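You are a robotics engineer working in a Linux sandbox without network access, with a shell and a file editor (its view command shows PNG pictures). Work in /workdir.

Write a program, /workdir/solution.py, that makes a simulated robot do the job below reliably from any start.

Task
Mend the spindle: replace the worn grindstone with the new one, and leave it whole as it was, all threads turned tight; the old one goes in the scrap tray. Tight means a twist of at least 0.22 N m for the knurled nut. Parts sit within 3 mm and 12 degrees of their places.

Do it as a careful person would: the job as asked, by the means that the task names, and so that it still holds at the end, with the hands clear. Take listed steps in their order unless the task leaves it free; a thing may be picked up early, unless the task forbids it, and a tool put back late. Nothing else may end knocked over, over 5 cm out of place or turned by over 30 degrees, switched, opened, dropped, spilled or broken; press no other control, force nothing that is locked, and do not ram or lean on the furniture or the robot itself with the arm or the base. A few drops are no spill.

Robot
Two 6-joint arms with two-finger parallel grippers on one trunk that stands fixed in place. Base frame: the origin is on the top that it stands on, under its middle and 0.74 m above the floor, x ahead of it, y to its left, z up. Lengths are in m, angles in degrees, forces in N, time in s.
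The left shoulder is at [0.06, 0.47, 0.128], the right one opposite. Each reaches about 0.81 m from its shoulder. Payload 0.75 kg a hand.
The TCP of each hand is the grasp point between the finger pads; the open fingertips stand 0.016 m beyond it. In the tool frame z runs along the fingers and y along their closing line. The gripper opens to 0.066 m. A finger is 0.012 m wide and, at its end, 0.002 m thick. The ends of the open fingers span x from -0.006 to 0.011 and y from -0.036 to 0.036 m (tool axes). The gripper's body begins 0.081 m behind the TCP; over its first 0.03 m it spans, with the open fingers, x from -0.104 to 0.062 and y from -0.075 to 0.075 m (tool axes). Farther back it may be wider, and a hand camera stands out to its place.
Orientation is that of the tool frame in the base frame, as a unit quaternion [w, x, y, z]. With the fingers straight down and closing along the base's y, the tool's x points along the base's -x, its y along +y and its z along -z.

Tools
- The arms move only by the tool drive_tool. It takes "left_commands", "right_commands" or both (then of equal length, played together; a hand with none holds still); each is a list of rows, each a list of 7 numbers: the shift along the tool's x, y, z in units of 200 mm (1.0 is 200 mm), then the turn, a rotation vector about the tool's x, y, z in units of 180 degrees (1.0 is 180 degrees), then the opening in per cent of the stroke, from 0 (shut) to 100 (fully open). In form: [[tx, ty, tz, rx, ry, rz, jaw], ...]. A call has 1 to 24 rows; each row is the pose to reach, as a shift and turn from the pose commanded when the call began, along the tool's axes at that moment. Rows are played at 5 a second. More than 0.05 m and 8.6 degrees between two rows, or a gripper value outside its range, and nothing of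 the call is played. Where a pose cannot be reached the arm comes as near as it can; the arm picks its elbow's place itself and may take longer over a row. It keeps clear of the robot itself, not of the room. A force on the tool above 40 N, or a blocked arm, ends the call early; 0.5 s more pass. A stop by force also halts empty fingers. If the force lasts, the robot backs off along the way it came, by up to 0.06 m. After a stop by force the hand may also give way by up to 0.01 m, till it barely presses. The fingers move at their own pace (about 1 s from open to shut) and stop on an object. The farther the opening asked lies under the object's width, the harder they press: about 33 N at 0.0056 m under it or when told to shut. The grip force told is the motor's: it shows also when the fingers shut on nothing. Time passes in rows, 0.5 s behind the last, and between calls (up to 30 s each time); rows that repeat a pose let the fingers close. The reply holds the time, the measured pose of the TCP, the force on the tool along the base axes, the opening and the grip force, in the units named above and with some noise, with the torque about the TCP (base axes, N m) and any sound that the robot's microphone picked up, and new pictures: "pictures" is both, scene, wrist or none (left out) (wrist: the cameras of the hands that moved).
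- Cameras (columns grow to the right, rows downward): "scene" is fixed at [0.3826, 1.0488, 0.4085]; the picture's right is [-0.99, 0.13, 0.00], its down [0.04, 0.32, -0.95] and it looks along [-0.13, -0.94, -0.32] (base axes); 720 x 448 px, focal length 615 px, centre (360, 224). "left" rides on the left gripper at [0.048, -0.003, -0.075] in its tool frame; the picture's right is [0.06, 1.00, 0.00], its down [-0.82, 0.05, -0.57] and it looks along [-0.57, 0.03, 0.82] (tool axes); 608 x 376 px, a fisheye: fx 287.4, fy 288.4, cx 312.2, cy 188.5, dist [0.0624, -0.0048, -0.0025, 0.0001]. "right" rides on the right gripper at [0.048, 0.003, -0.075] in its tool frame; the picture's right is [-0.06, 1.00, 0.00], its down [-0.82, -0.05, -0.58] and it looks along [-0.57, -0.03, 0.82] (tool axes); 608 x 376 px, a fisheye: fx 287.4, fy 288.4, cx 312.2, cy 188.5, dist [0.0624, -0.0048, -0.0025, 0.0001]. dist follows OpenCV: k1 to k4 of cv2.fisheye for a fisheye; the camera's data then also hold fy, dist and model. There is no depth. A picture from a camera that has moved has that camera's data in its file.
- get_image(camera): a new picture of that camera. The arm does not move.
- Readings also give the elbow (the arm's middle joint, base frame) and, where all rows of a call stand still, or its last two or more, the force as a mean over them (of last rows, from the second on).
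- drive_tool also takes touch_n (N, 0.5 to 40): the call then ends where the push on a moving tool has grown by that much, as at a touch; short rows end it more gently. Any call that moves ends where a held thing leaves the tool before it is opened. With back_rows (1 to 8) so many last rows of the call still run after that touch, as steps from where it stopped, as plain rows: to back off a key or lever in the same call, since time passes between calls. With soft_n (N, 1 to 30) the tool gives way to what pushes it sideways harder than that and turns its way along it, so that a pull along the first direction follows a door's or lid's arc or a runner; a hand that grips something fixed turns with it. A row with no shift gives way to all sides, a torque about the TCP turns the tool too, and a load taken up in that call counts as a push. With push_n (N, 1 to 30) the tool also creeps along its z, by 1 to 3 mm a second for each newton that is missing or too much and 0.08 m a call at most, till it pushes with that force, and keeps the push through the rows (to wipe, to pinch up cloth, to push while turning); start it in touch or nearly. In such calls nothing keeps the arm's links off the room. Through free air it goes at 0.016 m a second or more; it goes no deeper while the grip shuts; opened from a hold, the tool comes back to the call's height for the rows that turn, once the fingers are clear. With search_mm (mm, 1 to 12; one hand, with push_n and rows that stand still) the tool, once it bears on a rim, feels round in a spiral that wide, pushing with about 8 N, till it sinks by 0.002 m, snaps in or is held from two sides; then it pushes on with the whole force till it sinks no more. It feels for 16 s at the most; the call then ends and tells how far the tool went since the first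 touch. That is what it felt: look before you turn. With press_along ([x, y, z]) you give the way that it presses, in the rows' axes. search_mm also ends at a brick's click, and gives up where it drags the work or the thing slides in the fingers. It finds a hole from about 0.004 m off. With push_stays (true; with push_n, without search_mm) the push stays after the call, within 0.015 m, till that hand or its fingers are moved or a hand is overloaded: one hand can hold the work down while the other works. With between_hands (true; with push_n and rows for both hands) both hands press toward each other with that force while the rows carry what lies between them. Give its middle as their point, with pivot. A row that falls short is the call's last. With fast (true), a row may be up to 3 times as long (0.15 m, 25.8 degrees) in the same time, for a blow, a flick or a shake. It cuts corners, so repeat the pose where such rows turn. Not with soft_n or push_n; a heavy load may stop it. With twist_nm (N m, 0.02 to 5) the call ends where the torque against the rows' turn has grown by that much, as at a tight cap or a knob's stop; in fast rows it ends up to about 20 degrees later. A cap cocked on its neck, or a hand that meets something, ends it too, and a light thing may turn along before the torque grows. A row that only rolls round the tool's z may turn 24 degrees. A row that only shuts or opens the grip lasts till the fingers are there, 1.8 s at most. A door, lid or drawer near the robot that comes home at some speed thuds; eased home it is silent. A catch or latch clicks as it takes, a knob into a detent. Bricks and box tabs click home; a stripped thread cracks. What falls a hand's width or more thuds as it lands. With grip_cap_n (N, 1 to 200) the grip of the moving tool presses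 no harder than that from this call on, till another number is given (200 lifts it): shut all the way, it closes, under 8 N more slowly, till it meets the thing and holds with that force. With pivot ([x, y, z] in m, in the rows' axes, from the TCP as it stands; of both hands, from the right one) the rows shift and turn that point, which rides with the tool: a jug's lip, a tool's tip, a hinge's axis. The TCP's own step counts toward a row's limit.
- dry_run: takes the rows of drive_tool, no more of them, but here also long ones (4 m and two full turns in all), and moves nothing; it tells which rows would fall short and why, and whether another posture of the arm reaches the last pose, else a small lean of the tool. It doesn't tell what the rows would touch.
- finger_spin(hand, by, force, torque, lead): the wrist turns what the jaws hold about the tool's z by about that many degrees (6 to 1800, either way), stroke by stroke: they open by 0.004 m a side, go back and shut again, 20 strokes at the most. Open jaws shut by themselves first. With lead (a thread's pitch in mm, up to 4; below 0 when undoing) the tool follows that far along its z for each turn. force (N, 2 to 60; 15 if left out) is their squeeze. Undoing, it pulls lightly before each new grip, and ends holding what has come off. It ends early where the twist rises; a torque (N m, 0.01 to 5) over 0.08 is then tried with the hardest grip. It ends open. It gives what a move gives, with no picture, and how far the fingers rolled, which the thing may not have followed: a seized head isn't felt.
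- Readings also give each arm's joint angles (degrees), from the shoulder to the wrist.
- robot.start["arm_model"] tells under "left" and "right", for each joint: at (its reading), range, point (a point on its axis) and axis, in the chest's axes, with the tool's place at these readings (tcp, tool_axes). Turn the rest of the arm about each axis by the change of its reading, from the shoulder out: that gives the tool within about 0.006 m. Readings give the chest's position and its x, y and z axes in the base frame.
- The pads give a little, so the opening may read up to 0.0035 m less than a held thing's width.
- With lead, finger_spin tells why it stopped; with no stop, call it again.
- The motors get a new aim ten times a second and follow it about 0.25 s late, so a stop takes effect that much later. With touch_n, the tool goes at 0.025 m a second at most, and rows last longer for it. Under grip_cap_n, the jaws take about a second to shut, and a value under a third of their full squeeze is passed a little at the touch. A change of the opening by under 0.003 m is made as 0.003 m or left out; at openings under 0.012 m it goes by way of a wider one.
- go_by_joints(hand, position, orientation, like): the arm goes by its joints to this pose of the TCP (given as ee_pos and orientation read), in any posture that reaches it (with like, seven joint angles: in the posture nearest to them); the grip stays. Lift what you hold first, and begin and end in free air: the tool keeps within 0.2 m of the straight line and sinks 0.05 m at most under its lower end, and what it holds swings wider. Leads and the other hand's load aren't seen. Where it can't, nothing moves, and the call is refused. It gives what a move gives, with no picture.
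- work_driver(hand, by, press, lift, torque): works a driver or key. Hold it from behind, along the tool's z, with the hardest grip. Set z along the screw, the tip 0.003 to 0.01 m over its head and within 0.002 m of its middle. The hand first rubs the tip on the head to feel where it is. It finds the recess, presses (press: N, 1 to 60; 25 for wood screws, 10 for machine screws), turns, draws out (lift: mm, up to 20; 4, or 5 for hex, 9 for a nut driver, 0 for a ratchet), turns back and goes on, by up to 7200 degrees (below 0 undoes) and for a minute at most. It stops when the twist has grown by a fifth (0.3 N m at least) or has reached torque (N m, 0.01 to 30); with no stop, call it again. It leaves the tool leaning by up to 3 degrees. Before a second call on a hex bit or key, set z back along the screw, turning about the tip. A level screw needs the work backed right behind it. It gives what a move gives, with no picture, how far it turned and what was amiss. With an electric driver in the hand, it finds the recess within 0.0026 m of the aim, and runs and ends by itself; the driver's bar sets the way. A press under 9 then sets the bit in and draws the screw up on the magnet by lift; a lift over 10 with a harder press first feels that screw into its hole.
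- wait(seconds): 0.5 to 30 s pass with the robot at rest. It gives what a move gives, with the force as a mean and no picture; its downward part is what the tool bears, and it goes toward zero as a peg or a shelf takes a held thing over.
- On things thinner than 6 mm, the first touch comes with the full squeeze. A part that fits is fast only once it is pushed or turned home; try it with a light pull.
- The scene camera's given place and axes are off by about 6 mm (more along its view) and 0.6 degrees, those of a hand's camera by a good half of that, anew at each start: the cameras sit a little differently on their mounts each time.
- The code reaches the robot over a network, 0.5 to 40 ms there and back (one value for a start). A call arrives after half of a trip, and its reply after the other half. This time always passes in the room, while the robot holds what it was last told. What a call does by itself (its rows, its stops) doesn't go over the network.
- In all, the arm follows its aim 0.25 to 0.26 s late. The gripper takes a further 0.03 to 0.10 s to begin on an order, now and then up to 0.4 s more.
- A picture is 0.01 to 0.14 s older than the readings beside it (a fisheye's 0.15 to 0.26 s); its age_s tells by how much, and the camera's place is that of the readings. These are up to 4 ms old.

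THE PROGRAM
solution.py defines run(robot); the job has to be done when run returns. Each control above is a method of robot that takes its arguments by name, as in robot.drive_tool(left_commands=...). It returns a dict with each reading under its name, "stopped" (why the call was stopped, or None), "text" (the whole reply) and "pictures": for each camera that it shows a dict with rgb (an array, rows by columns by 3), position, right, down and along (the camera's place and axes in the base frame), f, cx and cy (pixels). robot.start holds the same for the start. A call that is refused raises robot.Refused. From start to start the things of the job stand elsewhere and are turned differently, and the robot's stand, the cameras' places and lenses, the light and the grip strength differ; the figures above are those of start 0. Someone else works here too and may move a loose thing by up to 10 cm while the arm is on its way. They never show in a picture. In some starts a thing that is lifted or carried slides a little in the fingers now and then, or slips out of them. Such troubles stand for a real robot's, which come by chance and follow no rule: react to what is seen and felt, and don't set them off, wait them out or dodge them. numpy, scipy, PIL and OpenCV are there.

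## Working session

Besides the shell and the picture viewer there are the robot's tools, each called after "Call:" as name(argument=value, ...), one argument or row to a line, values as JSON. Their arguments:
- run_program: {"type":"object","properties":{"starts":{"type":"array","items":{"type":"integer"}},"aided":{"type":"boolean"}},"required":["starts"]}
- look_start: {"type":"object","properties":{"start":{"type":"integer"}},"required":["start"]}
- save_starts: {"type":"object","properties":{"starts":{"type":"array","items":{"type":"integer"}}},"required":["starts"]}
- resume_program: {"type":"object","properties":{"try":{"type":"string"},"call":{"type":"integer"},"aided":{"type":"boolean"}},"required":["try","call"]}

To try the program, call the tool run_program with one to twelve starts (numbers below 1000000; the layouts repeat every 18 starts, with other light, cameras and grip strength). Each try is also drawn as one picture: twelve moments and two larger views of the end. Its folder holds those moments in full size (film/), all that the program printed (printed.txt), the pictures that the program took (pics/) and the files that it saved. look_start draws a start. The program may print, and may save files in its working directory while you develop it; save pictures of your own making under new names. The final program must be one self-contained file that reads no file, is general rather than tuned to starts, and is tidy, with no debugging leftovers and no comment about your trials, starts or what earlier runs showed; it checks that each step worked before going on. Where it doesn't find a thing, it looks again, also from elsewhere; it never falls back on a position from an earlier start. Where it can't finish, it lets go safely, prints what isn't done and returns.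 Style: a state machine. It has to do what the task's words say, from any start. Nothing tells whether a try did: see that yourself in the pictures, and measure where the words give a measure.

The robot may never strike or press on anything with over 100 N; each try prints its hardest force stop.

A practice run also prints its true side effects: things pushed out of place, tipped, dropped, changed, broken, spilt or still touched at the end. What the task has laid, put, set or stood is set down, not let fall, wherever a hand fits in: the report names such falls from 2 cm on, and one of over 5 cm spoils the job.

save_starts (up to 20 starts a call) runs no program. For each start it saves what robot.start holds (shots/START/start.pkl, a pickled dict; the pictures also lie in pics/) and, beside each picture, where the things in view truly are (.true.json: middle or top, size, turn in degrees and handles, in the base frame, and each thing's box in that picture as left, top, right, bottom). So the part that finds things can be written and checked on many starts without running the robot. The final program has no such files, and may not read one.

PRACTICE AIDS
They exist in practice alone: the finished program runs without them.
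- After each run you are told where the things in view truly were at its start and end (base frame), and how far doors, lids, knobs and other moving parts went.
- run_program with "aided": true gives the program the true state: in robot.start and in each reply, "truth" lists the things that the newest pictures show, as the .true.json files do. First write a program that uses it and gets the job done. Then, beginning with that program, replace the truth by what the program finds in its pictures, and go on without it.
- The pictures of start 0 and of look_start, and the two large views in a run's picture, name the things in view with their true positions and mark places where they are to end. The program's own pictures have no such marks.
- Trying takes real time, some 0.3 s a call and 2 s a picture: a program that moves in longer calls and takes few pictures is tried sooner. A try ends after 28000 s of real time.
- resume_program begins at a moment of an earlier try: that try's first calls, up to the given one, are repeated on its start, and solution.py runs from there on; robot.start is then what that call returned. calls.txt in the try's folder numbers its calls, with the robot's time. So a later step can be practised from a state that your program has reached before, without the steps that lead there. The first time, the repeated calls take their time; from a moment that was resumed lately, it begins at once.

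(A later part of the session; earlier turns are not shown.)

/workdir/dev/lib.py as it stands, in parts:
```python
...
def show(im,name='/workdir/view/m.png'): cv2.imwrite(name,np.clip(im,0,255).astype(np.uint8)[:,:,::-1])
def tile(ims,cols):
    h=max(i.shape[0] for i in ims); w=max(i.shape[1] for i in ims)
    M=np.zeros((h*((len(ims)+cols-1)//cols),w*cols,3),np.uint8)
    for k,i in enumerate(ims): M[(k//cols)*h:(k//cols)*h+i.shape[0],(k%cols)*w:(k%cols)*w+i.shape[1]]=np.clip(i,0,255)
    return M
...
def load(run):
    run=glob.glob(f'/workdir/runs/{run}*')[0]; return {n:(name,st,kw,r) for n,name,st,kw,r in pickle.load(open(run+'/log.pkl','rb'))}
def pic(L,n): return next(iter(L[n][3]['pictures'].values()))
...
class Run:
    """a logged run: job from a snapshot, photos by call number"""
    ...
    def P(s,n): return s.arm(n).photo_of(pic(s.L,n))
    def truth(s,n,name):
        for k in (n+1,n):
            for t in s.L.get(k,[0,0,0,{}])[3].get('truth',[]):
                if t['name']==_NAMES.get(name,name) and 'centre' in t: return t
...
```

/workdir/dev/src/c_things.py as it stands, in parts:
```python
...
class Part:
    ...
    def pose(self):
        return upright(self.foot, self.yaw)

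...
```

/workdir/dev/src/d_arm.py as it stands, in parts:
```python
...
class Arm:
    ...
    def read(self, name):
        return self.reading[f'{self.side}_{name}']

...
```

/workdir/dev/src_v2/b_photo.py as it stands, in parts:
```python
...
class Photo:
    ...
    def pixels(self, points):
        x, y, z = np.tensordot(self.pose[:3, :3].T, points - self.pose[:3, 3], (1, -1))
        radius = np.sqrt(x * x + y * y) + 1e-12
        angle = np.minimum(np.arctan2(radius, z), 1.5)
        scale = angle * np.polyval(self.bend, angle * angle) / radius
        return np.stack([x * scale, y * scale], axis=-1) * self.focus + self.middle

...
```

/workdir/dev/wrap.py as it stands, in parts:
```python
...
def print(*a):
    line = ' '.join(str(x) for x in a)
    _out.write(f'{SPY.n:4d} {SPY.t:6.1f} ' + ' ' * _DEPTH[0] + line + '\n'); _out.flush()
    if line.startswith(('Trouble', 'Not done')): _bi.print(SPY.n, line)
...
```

```bash
cd /workdir && sed -n 346,660p dev/src/f_job.py; cat dev/x3.py; cat dev/wrap.py; cat dev/lib.py
```

```text
        mask_part(photo, part, pose)
        return photo

    def check_tray(self):
        """See that the worn stone lies in the tray."""
        room, worn = self.room, self.worn
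        photo = self.look_at(None, worn.foot)
        if not self.spot(photo, worn, worn.foot, 0.12):
            self.seek(worn)
            photo = self.look_at(None, worn.foot)
        mask_part(photo, worn, worn.pose)
        self.place_tray([photo], room.tray[:2, 3], 0.15)
        inside = abs(inverse(room.tray) @ worn.pose)[:2, 3] < TRAY_HALF - worn.radius + 0.008
        worn.place = 'tray' if inside.all() else 'table'
        if worn.place != 'tray':
            raise Setback('the worn stone does not lie in the tray')

    # ----------------------------------------------------------------------------- planning

    def grip_costs(self, arm, part, foot):
        """The cost of each grip on a part at a place, indexed [lean, yaw]."""
        return self.room.handling_cost(arm, part, part.grip(foot, YAWS, np.c_[LEANS]), foot)

    def fitting_costs(self, arm, part, poses):
        """The cost of tool poses for fitting a part.

        The arm's errors cancel where it goes on from the stance in which its seat was seen."""
        costs = self.room.handling_cost(arm, part, poses, self.room.seat(part))
        possible = np.isfinite(costs) & (arm is self.worker)
        return np.where(possible, (angle_between(poses, part.stance) / 4.5) ** 2, np.inf)

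    def onward_costs(self, arm, part, goal):
        """For each grip on a part as it stands, the cost of reaching its goal with that grip."""
        costs = np.zeros((len(LEANS), len(YAWS)))
        if goal == 'tray':
            costs = self.grip_costs(arm, part, self.room.tray[:3, 3] + TRAY_FLOOR * UP)
        elif goal == 'spindle':
            turn = heading(part.home[:3, 0]) - part.yaw if part is self.guard else 0
            poses = part.grip(self.room.seat(part), YAWS + turn, np.c_[LEANS])
            costs = self.fitting_costs(arm, part, poses)
        return costs if part is self.guard else np.tile(costs.min(axis=1)[:, None], len(YAWS))

    def choose_stroke(self):
        """Decide at which lean, and between which yaws, the hand is to turn the nut."""
        costs, steps = self.grip_costs(self.worker, self.nut, self.nut.foot), np.arange(5, 29)
        strokes = [np.mean([np.roll(costs, -k, axis=1) for k in range(n + 1)], axis=0) + 20 / n
                   for n in steps]
        length, lean, yaw = cheapest(np.array(strokes))
        self.stroke, self.nut_lean = (YAWS[yaw], YAWS[yaw] + 10 * steps[length]), LEANS[lean]

    def choose_grip(self, part, goal):
        """The arm, yaw and lean with which to take a part."""
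        arms, costs = [self.worker] if part.place == 'spindle' else self.arms, []
        for arm in arms:
            onward = np.minimum(self.onward_costs(arm, part, goal), part.relay_cost)
            uses = 2 if part.place == 'spindle' else 1
            costs.append(onward + uses * self.grip_costs(arm, part, part.foot))
        failed = sum(abs(wrapped(YAWS - yaw)) < 25 for yaw in part.tried)
        arm, lean, yaw = cheapest(np.array(costs) + failed)
        return arms[arm], YAWS[yaw], LEANS[lean]

    def choose_spot(self, arm, goal):
        """The pose in which to park the load, so that it can be taken on to its goal."""
        room, part = self.room, arm.load
        spots = room.spots[room.gaps(room.spots) > part.radius + 0.025]
        spots = spots[distance(spots, part.foot) > 0.04 * (part.foot[2] < 0.01)]
        costs = 4 * distance(spots, room.spindle[:3, 3])
        for other in self.parts:
            if other is not part and other.place != 'lost':
                wanted = 0.18 if self.guard in (part, other) else 0.1
                costs += 15 * np.maximum(wanted - distance(spots, other.foot), 0)
        costs += 15 * np.maximum(0.1 + 0.7 * part.height - distance(spots, room.tray[:3, 3]), 0)
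        onward = {each: self.onward_costs(each, part, goal).min(axis=1) for each in self.arms}
        onward = {each: later for each, later in onward.items() if np.isfinite(later).any()}
        best, unavoidable = (np.inf, None), min(map(min, onward.values()), default=np.inf) + 1
        for k in np.argsort(costs):
            if costs[k] + unavoidable >= best[0]:
                break
            poses = upright(spots[k], part.yaw + YAWS)
            tools = poses @ inverse(arm.hold)
            here = room.handling_cost(arm, part, tools, spots[k]) + costs[k]
            here += angle_between(tools, arm.pose()) / 300
            if here.min() < best[0]:
                here += min((self.grip_costs(each, part, spots[k]).min(axis=1) + later).min()
                            for each, later in onward.items())
                best = min(best, (here.min(), poses[np.argmin(here)]), key=lambda found: found[0])
        if best[1] is None:
            raise Setback(f'there is no place to set the {part.name} down')
        return best[1]

    # ----------------------------------------------------------------------------- handling

    def take_off(self, part):
        """Lift a part off the spindle and park it."""
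        if part.place == 'lost':
            self.seek(part)
        if part.place != 'table':
            self.park(self.take(part, 'table'), 'spindle')

    def put_on(self, part):
        """Fit a part to the spindle, and see that it has stayed there."""
        if part.place == 'lost':
            self.seek(part)
        if part.place != 'spindle' or part is self.guard:
            arm = self.bring(part, 'spindle')
            self.let_go(arm, 'spindle')
            if self.track(arm.photo(), part):
                return
        self.seek(part)
        if part.place != 'spindle':
            raise Setback(f'the {part.name} has not stayed on the spindle')

    def take(self, part, goal):
        """Get a part into a hand, wherever it is.  Returns the arm that has it."""
        for _ in range(6):
            if part.place == 'hand':
                return next(arm for arm in self.arms if arm.load is part)
            if part.place == 'lost':
                self.seek(part)
            if part is self.guard and part.home is not None:
                self.face_guard()
            arm, yaw, lean = self.choose_grip(part, goal)
            part.tried += (yaw,)
            if self.take_hold(arm, part, yaw, lean):
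                self.note_home(arm, self.new if part is self.worn else part)
                rise = CLEAR_HEIGHT - part.foot[2] if part.place == 'spindle' else 0.03
                arm.load, part.place, part.tried = part, 'hand', ()
                arm.move(rise, pace=0.012)
        raise Setback(f'the {part.name} keeps getting away')

    def note_home(self, arm, part):
        """Remember where the thing in the hand sits, as the place that a part is to go to."""
        if part.home is None:
            part.home, part.stance = arm.pose() @ arm.hold, arm.pose()

    def take_hold(self, arm, part, yaw, lean):
        """Close the fingers on a part.  Returns False if it turns out to stand elsewhere."""
        clear, start = part.bite + 0.006, part.foot
        self.go(arm, raised(part.grip(start, yaw, lean), clear + 0.04))
        for reach in (0.12, 0.03, 0.03, 0.03):
            before, photo = part.foot, arm.photo()
            loose = part.place != 'spindle'
            if not (loose and self.spot(photo, part, before, reach) or self.track(photo, part)):
                part.place = 'lost'
            grip = part.grip(part.foot, yaw, lean)
            if (part.place == 'lost' or distance(part.foot, start) > 0.025
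                    or arm.leeway(arm.joints_for(grip)) < 0.5):
                return False
            if reach < 0.1 and distance(part.foot, before) < 0.0015:
                break
            arm.opening = part.opening
            arm.settle(raised(grip, clear))
        if not any(not arm.lower(grip, push) or arm.height() - grip[2, 3] < 0.0025
                   for push in (5, 7)):
            raise Setback(f'the fingers do not get round the {part.name}')
        arm.set_fingers(0)
        if not arm.grips(part):
            raise Setback(f'the fingers have not closed on the {part.name}')
        if part is not self.guard:
            part.yaw = yaw
        arm.hold = inverse(arm.pose()) @ part.pose
        self.check_hold(arm, part)
        return True

    def bring(self, part, goal):
        """Carry a part till it bears on its goal.  Returns the arm, which still holds it."""
        for _ in range(3):
            arm = self.take(part, goal)
            if self.fit_on(arm) if goal == 'spindle' else self.lay_in_tray(arm):
                return arm
            self.park(arm, goal)
            part.relays += 1
        raise Setback(f'no hand gets the {part.name} to the {goal}')

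    def fit_on(self, arm):
        """Lower the load onto the spindle.  Returns False if it needs another grip for that."""
        part = arm.load
        turns = [0] if part is self.guard else np.arange(-180, 180, 3)
        homes = part.home @ upright(np.zeros(3), turns)
        costs = self.fitting_costs(arm, part, homes @ inverse(arm.hold))
        if costs.min() > part.relay_cost + 1:
            return False
        home = homes[cheapest(costs)]
        for shift in np.r_[np.zeros((1, 3)), circle(0.0018, 0, 5)[:, :3]]:
            self.go(arm, raised(home, CLEAR_HEIGHT - part.seat) @ inverse(arm.hold))
            self.check_hold(arm, part)
            if self.slide_on(arm, upright(shift) @ home @ inverse(arm.hold)):
                return True
            arm.move(CLEAR_HEIGHT - (arm.pose() @ arm.hold)[2, 3], pace=0.012)
        return False

    def slide_on(self, arm, seated):
        """Take the load down the shaft to the tool pose `seated`.  Returns if it got there."""
        part = arm.load
        arm.settle(raised(seated, SHAFT_TOP - part.seat + (0.008 if part is self.guard else 0.005)))
        end = raised(seated, THREAD_LENGTH if part is self.nut else 0)
        for push in (5, 7, 7, 7):
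            if not arm.lower(raised(end, -0.012), push):
                return False
            if arm.height() - end[2, 3] < 0.004:
                return part is not self.guard or arm.press(end, SNAP_FORCE) or not arm.comes_up(10)
            if push > 5:
                if part is self.guard or not arm.feel_for_hole():
                    return False
                end[:2, 3] = arm.pose()[:2, 3]
        return False

    def lay_in_tray(self, arm):
        """Lower the load into the tray.  Returns False if it needs another grip for that."""
        room = self.room
        for look in (False, True):
            if look:
                self.place_tray([self.look_at(arm, room.tray[:3, 3])], room.tray[:2, 3], 0.15)
            foot = room.tray[:3, 3] + TRAY_FLOOR * UP
            poses = upright(foot, YAWS)
            costs = room.handling_cost(arm, arm.load, poses @ inverse(arm.hold), foot)
            if costs.min() > arm.load.relay_cost + 1:
                return False
        pose = poses[cheapest(costs)]
        if not shows_tray(self.hover(arm, pose), room.tray):
            raise Setback('the tray is not under the hand')
        self.set_down(arm, pose)
        return True

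    def park(self, arm, goal):
        pose = self.choose_spot(arm, goal)
        self.hover(arm, pose)
        self.set_down(arm, pose)
        self.let_go(arm, 'table')

    def hover(self, arm, pose):
        """Bring the load just over a pose.  Returns a photo from there."""
        self.go(arm, raised(pose, 0.028) @ inverse(arm.hold))
        return self.check_hold(arm, arm.load)

    def set_down(self, arm, pose):
        """Lower the load till it stands."""
        standing = pose @ inverse(arm.hold)
        if not any(arm.lower(raised(standing, -0.018), push)
                   and arm.height() - standing[2, 3] < 0.011 for push in (5, 7)):
            arm.load.foot = pose[:3, 3]
            raise Setback(f'the {arm.load.name} does not come to stand')

    def let_go(self, arm, place):
        part, pose = arm.load, arm.pose() @ arm.hold
        arm.set_fingers(part.opening)
        arm.load, part.place, part.foot, part.yaw = None, place, pose[:3, 3], heading(pose[:3, 0])
        arm.move(part.bite + 0.025, pace=0.012)

    # ------------------------------------------------------------------------------ the nut

    def most_strokes(self):
        return int(1.6 * 360 * THREAD_LENGTH / PITCH / (self.stroke[1] - self.stroke[0]))

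    def nut_pace(self):
        return max(ROW_TURN, 18 - abs(self.nut_lean))

    def hand_yaw(self):
        middle = np.mean(self.stroke)
        return middle + wrapped(heading(-self.worker.pose()[:3, 0]) - middle)

    def nut_rise(self):
        return self.nut.foot[2] - self.nut.home[2, 3]

    def grip_nut(self, yaw):
        """Bring the open fingers round the nut at a yaw, centre them and close them."""
        arm, nut = self.worker, self.nut
        around = nut.grip(nut.foot, self.hand_yaw(), self.nut_lean)
        if np.linalg.norm((arm.pose() - around)[:3, 3]) > 0.008:
            found = self.take_hold(arm, nut, yaw, self.nut_lean)
        else:
            arm.set_fingers(nut.opening)
            arm.move(0, yaw - self.hand_yaw(), nut.foot, turn=self.nut_pace(), rest=1)
            found = self.track(arm.photo(), nut)
            grip = nut.grip(nut.foot, yaw, self.nut_lean)
            for _ in range(3):
                if np.linalg.norm((arm.pose() - grip)[:3, 3]) > 0.0014:
                    arm.steer(grip)
            arm.set_fingers(0)
            arm.hold = inverse(arm.pose()) @ upright(nut.foot, yaw)
        if not found or not arm.grips(nut):
            nut.place = 'spindle'
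            raise Setback('the fingers have not closed on the nut')

    def roll_nut(self, degrees, **options):
        """Turn the gripped nut along its thread.  Returns whether the twist ended the turn."""
        arm, start = self.worker, self.hand_yaw()
        options.setdefault('turn', self.nut_pace())
        stopped = arm.move(PITCH * degrees / 360, degrees, self.nut.foot, **options)
        self.nut.foot = self.nut.foot + PITCH * (self.hand_yaw() - start) / 360 * UP
        return stopped

    def turn_nut(self, start, end, **options):
        self.grip_nut(start)
        return self.roll_nut(end - start, **options)

    def unscrew(self):
        """Turn the nut till it comes off, and lift it."""
        arm, nut = self.worker, self.nut
        if nut.home is None:
            self.grip_nut(self.stroke[1])
            self.note_home(arm, nut)
        for _ in range(self.most_strokes()):
            self.turn_nut(*self.stroke)
            if self.nut_rise() > 0.7 * THREAD_LENGTH and arm.comes_up(12):
                arm.load, nut.place = nut, 'hand'
                arm.move(0.02, pace=0.01)
                return
        raise Setback('the nut does not come off')


def run(robot):
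    Job(robot).run()


def run(robot):
    j = Job(robot); j.survey(); j.gauge(); room = j.room
    rng = np.random.default_rng(int(robot.start['left_ee_pos'][0] * 1e4) + int(robot.start['right_ee_pos'][1] * -1e4))
    plain = Arm.drive; armed = [False]; where = [None]
    def drive(arm, aims, **o):
        if armed[0] and arm.load and len(aims) > 5:
            poses = pose_of(arm.shoulder, np.asarray(aims)); z = (poses @ arm.hold)[:, 2, 3]
            ks = np.nonzero(z[:-2] > 0.055)[0]
            if len(ks):
                k = rng.choice(ks); armed[0] = False; where[0] = (poses[k] @ arm.hold)[:3, 3]
                if k > 8: plain(arm, aims[:k - 6]); poses = poses[k - 6:]; k = 6
                poses = poses[:k + 3]; base = inverse(pose_of(arm.shoulder, arm.aim))
                steps = np.array([step_of(base @ p) for p in poses])
                jaw = np.where(np.arange(len(steps)) >= k, min(100, 100 * (arm.load.width + 0.004) / FULL_OPENING), 0)
                arm.reading = robot.drive_tool(**{arm.side + '_commands': np.c_[steps[:, 3:] / .2, steps[:, :3] / np.pi, jaw].tolist()})
                arm.aim = joints_of(arm.shoulder, poses[-1]) if not arm.reading['stopped'] else arm.read_joints()
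                raise Setback('dropped')
        return plain(arm, aims, **o)
    Arm.drive = drive
    def outcome(part):
        for arm in j.arms:
            if arm.load: arm.load = None; arm.set_fingers(FULL_OPENING)
        SPY.truth.pop(_NAMES[part.name], None)
        robot.wait(seconds=3); robot.get_image(camera='scene'); robot.wait(seconds=.5)
        if _NAMES[part.name] not in SPY.truth:
            j.attempt(j.look_at, None, where[0] * [1, 1, 0]); robot.wait(seconds=.5)
        t = SPY.truth.get(_NAMES[part.name])
        _bi.print('DROP', part.name, 'from r %.0f z %.0f' % (1e3 * distance(where[0], room.spindle[:3, 3]), 1e3 * where[0][2]), '->', t and ('tilt', t['tilt'], 'z', t['foot_top_z'][0], 'r %.0f' % (1e3 * distance(t['centre'], room.spindle[:3, 3])), 'went %.0f' % (1e3 * distance(t['centre'], where[0]))))
        if t: part.foot = np.r_[t['centre'][:2], t['foot_top_z'][0]]
        part.place = 'table' if t else 'lost'
        if t and distance(part.foot, room.spindle[:3, 3]) < .005: part.place = 'spindle'
        return t and t['tilt'] < 4 and (part.foot[2] < .003 or part.place == 'spindle')
    j.guard_off(); j.nut_off(); j.flange_off(); j.worn_out()
    for part in (j.new, j.flange, j.nut, j.guard):
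        for k in range(4):
            try:
                arm = j.take(part, 'spindle'); hover = raised(room.spindle, CLEAR_HEIGHT)
                if arm is not j.worker: j.park(arm, 'spindle'); continue
                tools = upright(hover[:3, 3], YAWS) @ inverse(arm.hold); tool = tools[cheapest(room.cost(arm, tools, part.width) + angle_between(tools, arm.pose()) / 100)]
                armed[0] = k % 2 == 0
                j.go(arm, tool); armed[0] = True; j.park(arm, 'spindle'); armed[0] = False
            except Setback as e:
                if 'dropped' not in str(e): _bi.print('other', part.name, str(e)[:60]); j.attempt(j.recover); armed[0] = False; continue
                if not outcome(part): break
        if part is j.new and part.place == 'table' and k == 3: j.attempt(j.new_in)
    for arm in j.arms: j.attempt(j.retire, arm)


# ---- dev wrapper
import pickle as _pk, sys as _sys, traceback as _tb, builtins as _bi, time as _time
np.set_printoptions(precision=4, suppress=True, linewidth=170)
RESUME = None
_out = open('out.txt', 'w'); _LOG = []; _DEPTH = [0]; _NP = [0]
def print(*a):
    line = ' '.join(str(x) for x in a)
    _out.write(f'{SPY.n:4d} {SPY.t:6.1f} ' + ' ' * _DEPTH[0] + line + '\n'); _out.flush()
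    if line.startswith(('Trouble', 'Not done')): _bi.print(SPY.n, line)
class _Spy:
    def __init__(s, robot):
        s._r = robot; s.start = robot.start; s.Refused = robot.Refused; s.n = 0; s.t = 0; s.truth = {}; s.seen = {}; s.pic = 0
        s.note(robot.start)
    def note(s, r):
        s.t = r.get('t', s.t)
        if r.get('pictures'): s.pic = s.n
        for t in r.get('truth', []):
            if 'centre' in t: s.truth[t['name']] = t; s.seen[t['name']] = s.pic
    def __getattr__(s, name):
        def call(**kw):
            t0 = _time.time(); r = getattr(s._r, name)(**kw); s.n += 1; s.note(r); r['real'] = _time.time() - t0
            f = _sys._getframe(1); st = []
            while f is not None:
                if f.f_code.co_name != 'traced': st.append(f.f_code.co_name)
                f = f.f_back
            _LOG.append((s.n, name, st[:8], kw, dict(r)))
            if r.get('stopped') or r.get('heard'): print('** stopped:', r.get('stopped'), 'heard:', r.get('heard'))
            return r
        return call
_NAMES = {'worn stone': 'worn grindstone', 'new stone': 'new grindstone', 'flange': 'clamp flange', 'nut': 'knurled nut', 'guard': 'wheel guard'}
def _mm(v): return '(' + ','.join(f'{1000 * x:.1f}' for x in v) + ')'
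def _err(part, foot):
    t = SPY.truth.get(_NAMES[part.name])
    if not t: return ''
    c = np.array(t['centre']); c[2] = t['foot_top_z'][0]
    return f" err{_mm(foot - c)} tilt {t.get('tilt')} yaw {t.get('yaw')}" + ('' if SPY.seen[_NAMES[part.name]] == SPY.pic else ' stale')
def _desc(p): return f"{_mm(p[:3, 3])} y{heading(-p[:3, 0]):.0f}/l{np.degrees(np.arcsin(p[2, 0])):.0f}"
def _short(a):
    if isinstance(a, Part): return a.name
    if isinstance(a, Arm): return a.side
    if isinstance(a, np.ndarray) and a.shape == (4, 4): return _desc(a) if a[2, 2] < 0 else f'{_mm(a[:3, 3])}@{heading(a[:3, 0]):.0f}'
    if isinstance(a, np.ndarray) and a.shape == (3,): return _mm(a)
    if isinstance(a, (float, np.floating)): return f'{a:.4g}'
    if isinstance(a, tuple): return '(' + ', '.join(_short(x) for x in a) + ')'
    if isinstance(a, (str, int, bool, np.bool_, np.integer, State)) or a is None: return str(a)
    return '.'
def _trace(owner, name, after=None, enter=True):
    if (name not in globals()) if owner is None else not hasattr(owner, name): return
    fn = globals()[name] if owner is None else getattr(owner, name)
    def traced(*a, **k):
        shown = ' '.join(_short(x) for x in a if not isinstance(x, Job))
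        if enter: print(name, shown)
        if _DEPTH[0] == 0 and owner is Job: _snap(a[0], name)
        _DEPTH[0] += 1
        try: r = fn(*a, **k)
        finally: _DEPTH[0] -= 1
        if after or not enter or r is not None: print(('= ' if enter else name + ' ' + shown + ' = ') + _short(r), after(r, *a, **k) if after else '')
        return r
    if owner is None: globals()[name] = traced
    else: setattr(owner, name, traced)
class _Pk(_pk.Pickler):
    def persistent_id(s, o):
        if o is SPY: return 'robot'
        if isinstance(o, Photo): return 'none'
        if isinstance(o, dict) and 'rgb' in o: return 'none'
        if isinstance(o, type) and o.__name__ in globals() and globals()[o.__name__] is o: return 'g:' + o.__name__
class _Un(_pk.Unpickler):
    def persistent_load(s, i): return SPY if i == 'robot' else None if i == 'none' else globals()[i[2:]]
def _snap(job, name):
    with open(f'snap_{SPY.n}_{name}.pkl', 'wb') as f: _Pk(f).dump(job)
def _install():
    for s in State:
        _trace(Job, s.name.lower())
    for n in 'recover leave look_at seek face_guard take bring fit_on slide_on lay_in_tray park set_down check_tray unscrew'.split(): _trace(Job, n)
    _trace(Job, 'take_hold', lambda r, j, arm, part, *a: f"w {arm.read('width')} hold {_mm(arm.hold[:3, 3])}")
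    _trace(Job, 'spot', lambda r, j, ph, part, *a, **k: _mm(part.foot) + _err(part, part.foot), False)
    _trace(Job, 'track', lambda r, j, ph, part, *a, **k: _mm(part.foot) + _err(part, part.foot), False)
    _trace(Job, 'check_hold', lambda r, j, arm, part, *a, **k: 'hold ' + _mm(arm.hold[:3, 3]) + f" w {arm.read('width')} tip {np.degrees(np.arccos(min(1, (arm.pose() @ arm.hold)[2, 2]))):.1f}" + _err(part, (arm.pose() @ arm.hold)[:3, 3]), False)
    _trace(Job, 'let_go', None, False)
    _trace(Job, 'choose_grip', None, False); _trace(Job, 'choose_spot', None, False)
    _trace(Job, 'find_shaftx', lambda r, j, *a: 'off ' + _mm(r - j.room.spindle[:3, 3] - SHAFT_TOP * UP))
    _trace(Arm, 'press', lambda r, arm, pose, *a: 'miss ' + _mm((arm.pose() - pose)[:3, 3]) + f' F {[c[4]["left_wrist_force" if arm.side == "left" else "right_wrist_force"][2] for c in _LOG[-8:] if "t" in c[4]]}', False)
    _trace(Arm, 'comes_up', lambda r, arm, *a: f'F {[c[4][arm.side + "_wrist_force"][2] for c in _LOG[-5:] if "t" in c[4]]}', False)
    _trace(None, 'shows_tray', None, False); _trace(Arm, 'feel_for_hole', lambda r, arm: _desc(arm.pose()), False)
    _trace(Job, 'choose_stroke', lambda r, j: f'{j.worker.side} gauged {[a.side for a in j.gauged]} stroke {j.stroke} lean {j.nut_lean} ' + f' spindle {_short(j.room.spindle)}' + _err(j.guard, j.guard.foot) + f' tray {_short(j.room.tray)} leaflet {_short(j.room.leaflet)} spots {len(j.room.spots)} offs {np.round(np.degrees(j.arms[0].offsets), 2)} offs_r {np.round(np.degrees(j.arms[1].offsets), 2)}', False)
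    _trace(Job, 'turn_nut', lambda r, j, *a, **k: f'foot {_mm(j.nut.foot)} T {j.worker.twist():.2f} F {j.worker.read("wrist_force")} w {j.worker.read("width")}' + _err(j.nut, j.nut.foot), False)
    _trace(Arm, 'settle', lambda r, arm, pose: 'miss ' + _mm((arm.pose() - pose)[:3, 3]) + f' {angle_between(arm.pose(), pose):.1f}deg', False)
    _trace(Arm, 'lower', lambda r, arm, pose, *a, **k: 'miss ' + _mm((arm.pose() - pose)[:3, 3]) + f' F {arm.read("wrist_force")}', False)
    _trace(Room, 'travel', lambda r, room, arm, pose, *a, **k: 'miss ' + _mm((arm.pose() - pose)[:3, 3]), False)
    _trace(Calibration, 'learn', None, False)
    _trace(None, 'fit_part', None, False)
_run = run
def run(robot):
    global SPY
    SPY = _Spy(robot); _pk.dump(dict(robot.start), open('start.pkl', 'wb')); _install(); t0 = _time.time()
    try:
        if RESUME:
            job = _Un(open(RESUME, 'rb')).load(); _, n, name = RESUME.split('/')[-1][:-4].split('_', 2); SPY.n = int(n)
            job.setbacks = dict.fromkeys(State, 0); job.state = State[name.upper()]; job.run()
        else: _run(SPY)
    except BaseException:
        print(_tb.format_exc()); _bi.print(_tb.format_exc()[-600:])
    finally:
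        _pk.dump(_LOG, open('log.pkl', 'wb'))
        _bi.print('calls', SPY.n, 't', SPY.t, 'real', round(_time.time() - t0), 'from', _time.strftime('%H:%M:%S', _time.gmtime(t0)), 'cpu', round(_time.process_time()))
"""dev helper: load the modules in dev/src into one namespace"""
import glob,sys,pickle,json,os
sys.path.insert(0,'/workdir/dev')
for _f in sorted(glob.glob('/workdir/dev/src/*.py')): exec(compile(open(_f).read(),_f,'exec'))
np.set_printoptions(precision=4, suppress=True, linewidth=170)
def show(im,name='/workdir/view/m.png'): cv2.imwrite(name,np.clip(im,0,255).astype(np.uint8)[:,:,::-1])
def tile(ims,cols):
    h=max(i.shape[0] for i in ims); w=max(i.shape[1] for i in ims)
    M=np.zeros((h*((len(ims)+cols-1)//cols),w*cols,3),np.uint8)
    for k,i in enumerate(ims): M[(k//cols)*h:(k//cols)*h+i.shape[0],(k%cols)*w:(k%cols)*w+i.shape[1]]=np.clip(i,0,255)
    return M
def read_pose(r,side):
    q=r[side+'_orientation']; return frame(Rotation.from_quat([q[1],q[2],q[3],q[0]]).as_matrix(),np.array(r[side+'_ee_pos']))
def survey_runs():
    return dict(sorted({int(r.split('start')[1]):r for r in glob.glob('/workdir/runs/009_start*')+glob.glob('/workdir/runs/010_start*')}.items()))
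def logpics(run):
    out={}; last=None
    for tag,p,R,r in pickle.load(open(run+'/log.pkl','rb')):
        if 't' in r: last=r
        for c,d in r.get('pictures',{}).items(): out[tag if c!='scene' else tag+'_scene']=(d,last,r)
    return out
def overlay(photo,outline,pose,match=None,s=3,pad=12):
    im=cv2.resize(np.clip(photo.rgb,0,255).astype(np.uint8),None,fx=s,fy=s,interpolation=cv2.INTER_CUBIC)
    uv=photo.pixels(apply(pose,outline[:,:3]))
    for k,u in enumerate(uv): cv2.circle(im,(int(round((u[0]+.5)*s-.5)),int(round((u[1]+.5)*s-.5))),1,(0,255,0) if match is None or match[k]>.3 else (255,0,255),-1)
    a=np.clip(uv.min(0)-pad,0,[600,370]).astype(int)*s; b=np.clip(uv.max(0)+pad,8,[608,376]).astype(int)*s
    return im[a[1]:b[1],a[0]:b[0]]
class Fake:
    def __init__(s,start): s.start=start
def load(run):
    run=glob.glob(f'/workdir/runs/{run}*')[0]; return {n:(name,st,kw,r) for n,name,st,kw,r in pickle.load(open(run+'/log.pkl','rb'))}
def pic(L,n): return next(iter(L[n][3]['pictures'].values()))
def steps(L,a,b,side='left'):
    for n in range(a,b+1):
        name,st,kw,r=L[n]
        if name!='drive_tool': print(n,name); continue
        rows=np.array(kw.get(side+'_commands',[[0]*7]))
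        print(n,st[2] if len(st)>2 else '',len(rows),'cmd',np.round(rows[-1,:3]*200,1),'pos',np.round(np.array(r[side+'_ee_pos'])*1e3,1),'F',r[side+'_wrist_force'],'T',r[side+'_ft_torque'],'w',r[side+'_width'],r['stopped'] or '')
_NAMES = {'worn stone': 'worn grindstone', 'new stone': 'new grindstone', 'flange': 'clamp flange', 'nut': 'knurled nut', 'guard': 'wheel guard'}
class Run:
    """a logged run: job from a snapshot, photos by call number"""
    def __init__(s,run,snap='guard_off'):
        s.dir=glob.glob(f'/workdir/runs/{run}*')[0]; s.L=load(run); s.job=s.snap(snap); s.name=run
        s.lines=[l for l in open(s.dir+'/out.txt') if l[:4].strip().isdigit()]
    def snap(s,name):
        class U(pickle.Unpickler):
            def persistent_load(u,i): return None if i in('robot','none') else globals()[i[2:]]
        fs=sorted(glob.glob(f'{s.dir}/snap_*{name}.pkl'),key=lambda f:int(f.split('snap_')[1].split('_')[0]))
        job=U(open(fs[0],'rb')).load(); st=pickle.load(open(s.dir+'/start.pkl','rb'))
        for a in job.arms: a.tint=camera_tint(st['pictures'][a.side])
        return job
    def arm(s,n):
        side=s.L[n][2]['camera']; arm=s.job.arms[side=='right']; k=n
        while side+'_width' not in s.L[k][3]: k-=1
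        arm.reading=s.L[k][3]; return arm
    def P(s,n): return s.arm(n).photo_of(pic(s.L,n))
    def truth(s,n,name):
        for k in (n+1,n):
            for t in s.L.get(k,[0,0,0,{}])[3].get('truth',[]):
                if t['name']==_NAMES.get(name,name) and 'centre' in t: return t
    def calls(s,word):
        return [(int(l.split()[0]),l) for l in s.lines if l.split()[2:3]==[word]]
def vec(text,k=0):
    import re
    return np.array(eval(re.findall(r'\(-?[\d.]+,-?[\d.]+,-?[\d.]+\)',text)[k]))/1e3
```

```bash
cd /workdir && for b in 026 027 028 029 030 031 032; do python3 dev/slips.py $b 2>/dev/null; done | cut -c1-190 | head -70; ls runs | tail -14; grep -h DROP runs/033_start8[0-5]/printed.txt | head -30
```

```text
031_start23 46 wheel guard ['move', 'take', 'take_off'] rows 11 row 10 from [249. 167. 143.] to [247. 167. 246.] heard pop [((248, 177, 81), 0)]
031_start23 70 wheel guard ['move', 'take', 'take_off'] rows 11 row 7  from [248. 168. 144.] to [248. 169. 209.] heard None [((247, 177, 81), 0)]
031_start31 215 knurled nut ['travel', 'go', 'hover'] rows 17 row 14 from [171. -33. 162.] to [304. -78. 105.] heard None [((312, 164, 17), 88), ((147, 310, 17), 90), ((114, 339, 17), 90)]
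031_start31 345 new grindstone ['travel', 'go', 'find_shaft'] rows 7 row 4  from [198. 140.  50.] to [196.  52. 142.] heard None [((207, 100, 13), 0)]
031_start40 193 knurled nut ['travel', 'go', 'hover'] rows 20 row 20 from [156. 110. 164.] to [305. 246.  52.] heard None [((297, 236, 8), 2), ((298, 238, 7), 0)]
031_start40 211 clamp flange ['move', 'take', 'take_off'] rows 5 row 5  from [161. 105. 107.] to [161. 106. 151.] heard None [((150, 100, 93), 0)]
032_start40 190 knurled nut ['travel', 'go', 'hover'] rows 21 row 18 from [157. 111. 152.] to [292. 261.  55.] heard None [((281, 221, 7), 0)]
032_start64 231 worn grindstone ['travel', 'go', 'look_at'] rows 10 row 9  from [248. 174. 148.] to [337. 295. 218.] heard thud [((340, 272, 13), 0)]
032_start64 339 clamp flange ['travel', 'go', 'fit_on'] rows 19 row 5  from [299.  57.  43.] to [294.  69.  75.] heard None [((292, 66, 7), 0)]
032_start68 261 new grindstone ['travel', 'go', 'hover'] rows 24 row 24 from [112. -71.  46.] to [176.  55. 115.] heard thud [((172, 63, 13), 0)]
032_start68 366 knurled nut ['travel', 'go', 'fit_on'] rows 16 row 8  from [338. 281.  44.] to [302. 234. 142.] heard None [((267, 251, 22), 169)]
032_start70
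032_start71
033_start72
033_start73
033_start74
033_start76
033_start77
033_start79
033_start80
033_start82
033_start84
033_start85
033_start88
033_start89
DROP new stone from r 140 z 91 -> ('tilt', 0, 'z', 0.0, 'r 174', 'went 34')
DROP new stone from r 48 z 128 -> ('tilt', 0, 'z', 0.0, 'r 196', 'went 148')
DROP new stone from r 138 z 80 -> ('tilt', 0, 'z', 0.0, 'r 139', 'went 3')
DROP new stone from r 109 z 98 -> ('tilt', 0, 'z', 0.0, 'r 105', 'went 14')
DROP flange from r 256 z 110 -> ('tilt', 0, 'z', 0.0, 'r 252', 'went 4')
DROP flange from r 149 z 153 -> ('tilt', 0, 'z', 0.0, 'r 133', 'went 17')
DROP flange from r 102 z 80 -> ('tilt', 0, 'z', 0.0, 'r 123', 'went 21')
DROP flange from r 115 z 157 -> ('tilt', 125, 'z', -0.009, 'r 121', 'went 25')
DROP nut from r 91 z 80 -> ('tilt', 0, 'z', 0.0, 'r 102', 'went 11')
DROP nut from r 26 z 132 -> ('tilt', 180, 'z', 0.0, 'r 166', 'went 192')
DROP guard from r 116 z 87 -> ('tilt', 80, 'z', -0.018, 'r 174', 'went 87')
DROP new stone from r 74 z 128 -> ('tilt', 21, 'z', -0.004, 'r 93', 'went 51')
DROP flange from r 120 z 67 -> ('tilt', 0, 'z', 0.0, 'r 105', 'went 16')
DROP flange from r 79 z 64 -> ('tilt', 180, 'z', 0.0, 'r 166', 'went 90')
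DROP nut from r 62 z 104 -> ('tilt', 180, 'z', 0.0, 'r 102', 'went 40')
DROP guard from r 15 z 132 -> ('tilt', 93, 'z', -0.004, 'r 181', 'went 184')
DROP new stone from r 100 z 97 -> ('tilt', 0, 'z', 0.0, 'r 152', 'went 54')
DROP new stone from r 78 z 108 -> ('tilt', 17, 'z', -0.002, 'r 92', 'went 13')
DROP flange from r 39 z 135 -> ('tilt', 144, 'z', -0.008, 'r 76', 'went 71')
DROP nut from r 84 z 81 -> ('tilt', 180, 'z', 0.0, 'r 147', 'went 65')
DROP guard from r 103 z 58 -> ('tilt', 80, 'z', -0.018, 'r 209', 'went 112')
DROP new stone from r 206 z 71 -> ('tilt', 16, 'z', -0.003, 'r 187', 'went 19')
DROP flange from r 216 z 75 -> ('tilt', 0, 'z', 0.0, 'r 230', 'went 15')
DROP flange from r 161 z 70 -> ('tilt', 34, 'z', -0.003, 'r 133', 'went 30')
```

```bash
cd /workdir && cat > /tmp/t1.py <<'E'
exec(open('/workdir/dev/lib.py').read())
L=load('033_start85')
last={}
for n,(name,st,kw,r) in L.items():
    for t in r.get('truth',[]): last[t['name']]=(n,t)
for k,v in last.items(): print(v)
E
python3 /tmp/t1.py | cut -c1-600
```

```text
(518, {'name': 'new grindstone', 'centre': [0.361, -0.065, 0.019], 'size': [0.058, 0.058, 0.025], 'yaw': 80.0, 'tilt': 15, 'foot_top_z': [-0.002, 0.04]})
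(518, {'name': 'clamp flange', 'centre': [0.305, -0.056, 0.017], 'size': [0.04, 0.04, 0.014], 'yaw': -31.0, 'tilt': 34, 'foot_top_z': [-0.003, 0.037]})
(518, {'name': 'knurled nut', 'centre': [0.323, -0.039, 0.007], 'size': [0.034, 0.034, 0.014], 'yaw': 143.0, 'tilt': 0, 'foot_top_z': [0.0, 0.014]})
(518, {'name': 'wheel guard', 'centre': [0.252, -0.144, 0.031], 'size': [0.077, 0.076, 0.135], 'yaw': 133.0, 'tilt': 80, 'foot_top_z': [-0.018, 0.079]})
(518, {'name': 'worn grindstone', 'centre': [0.399, -0.241, 0.017], 'size': [0.058, 0.058, 0.025], 'yaw': -165.0, 'tilt': 0, 'foot_top_z': [0.004, 0.029]})
(518, {'name': 'scrap tray', 'centre': [0.396, -0.24, 0.011], 'size': [0.13, 0.11, 0.022], 'yaw': 135.0, 'tilt': 0, 'foot_top_z': [0.0, 0.022]})
(513, {'name': 'leaflet', 'centre': [-0.107, -0.167, 0.133], 'size': [0.42, 0.193, 0.265], 'yaw': 139.0, 'tilt': 0, 'foot_top_z': [0.0, 0.265]})
```

```bash
cd /workdir && rm -rf dev/src_v3 && cp -r dev/src dev/src_v3 && cat dev/ed.py && cat dev/build.sh && python3 - <<'E'
import pickle,glob
s=pickle.load(open(glob.glob('/workdir/runs/033_start85/start.pkl')[0],'rb'))
print(s['arm_model']['left']['range'])
E
```

```text
import glob
def sub(key, old, new, count=1):
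    path=glob.glob(f'/workdir/dev/src/{key}_*.py')[0] if len(key)==1 else f'/workdir/dev/{key}'
    s=open(path).read(); assert old in s, (path, old[:70]); open(path,'w').write(s.replace(old,new,count))
def between(key, a, b, new):
    path=glob.glob(f'/workdir/dev/src/{key}_*.py')[0]
    s=open(path).read(); i=s.index(a); j=s.index(b,i); open(path,'w').write(s[:i]+new+s[j:])
#!/bin/bash
# build.sh            -> final solution.py
# build.sh dev [file] -> with the logging wrapper (and an optional experiment that redefines run)
cd /workdir
cat dev/src/*.py > solution.py
if [ "$1" = dev ]; then cat $2 dev/wrap.py >> solution.py; fi
python3 -m py_compile solution.py && rm -rf __pycache__ && wc -l solution.py
[[-175.0, 175.0], [-104.0, 70.0], [0.0, 0.0], [2.0, 178.0], [-175.0, 175.0], [-105.0, 126.0], [-175.0, 175.0]]
```

```bash
cd /workdir && cat > /tmp/t2.py <<'E'
exec(open('/workdir/dev/lib.py').read())
R=Run('032_start68')
ims=[]
for n,(name,st,kw,r) in R.L.items():
    if name=='get_image' and (n>350 or 185<n<215):
        t=R.truth(n,'nut')
        if not t: continue
        ph=R.P(n); c=np.array(t['centre']); uv=ph.pixels(c); d=np.linalg.norm(c-ph.pose[:3,3])
        if d<0.26 and 30<uv[0]<578 and 30<uv[1]<350:
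            h=int(0.03/d*287); x,y=uv.astype(int); im=pic(R.L,n)['rgb'][max(0,y-h):y+h,max(0,x-h):x+h]
            im=cv2.resize(im,(240,240),interpolation=cv2.INTER_CUBIC); cv2.putText(im,f"{n} t{t['tilt']}",(2,14),0,.5,(255,0,0),1); ims.append(im)
print(len(ims)); show(tile(ims[:20],5))
E
python3 /tmp/t2.py
```

```text
7
```

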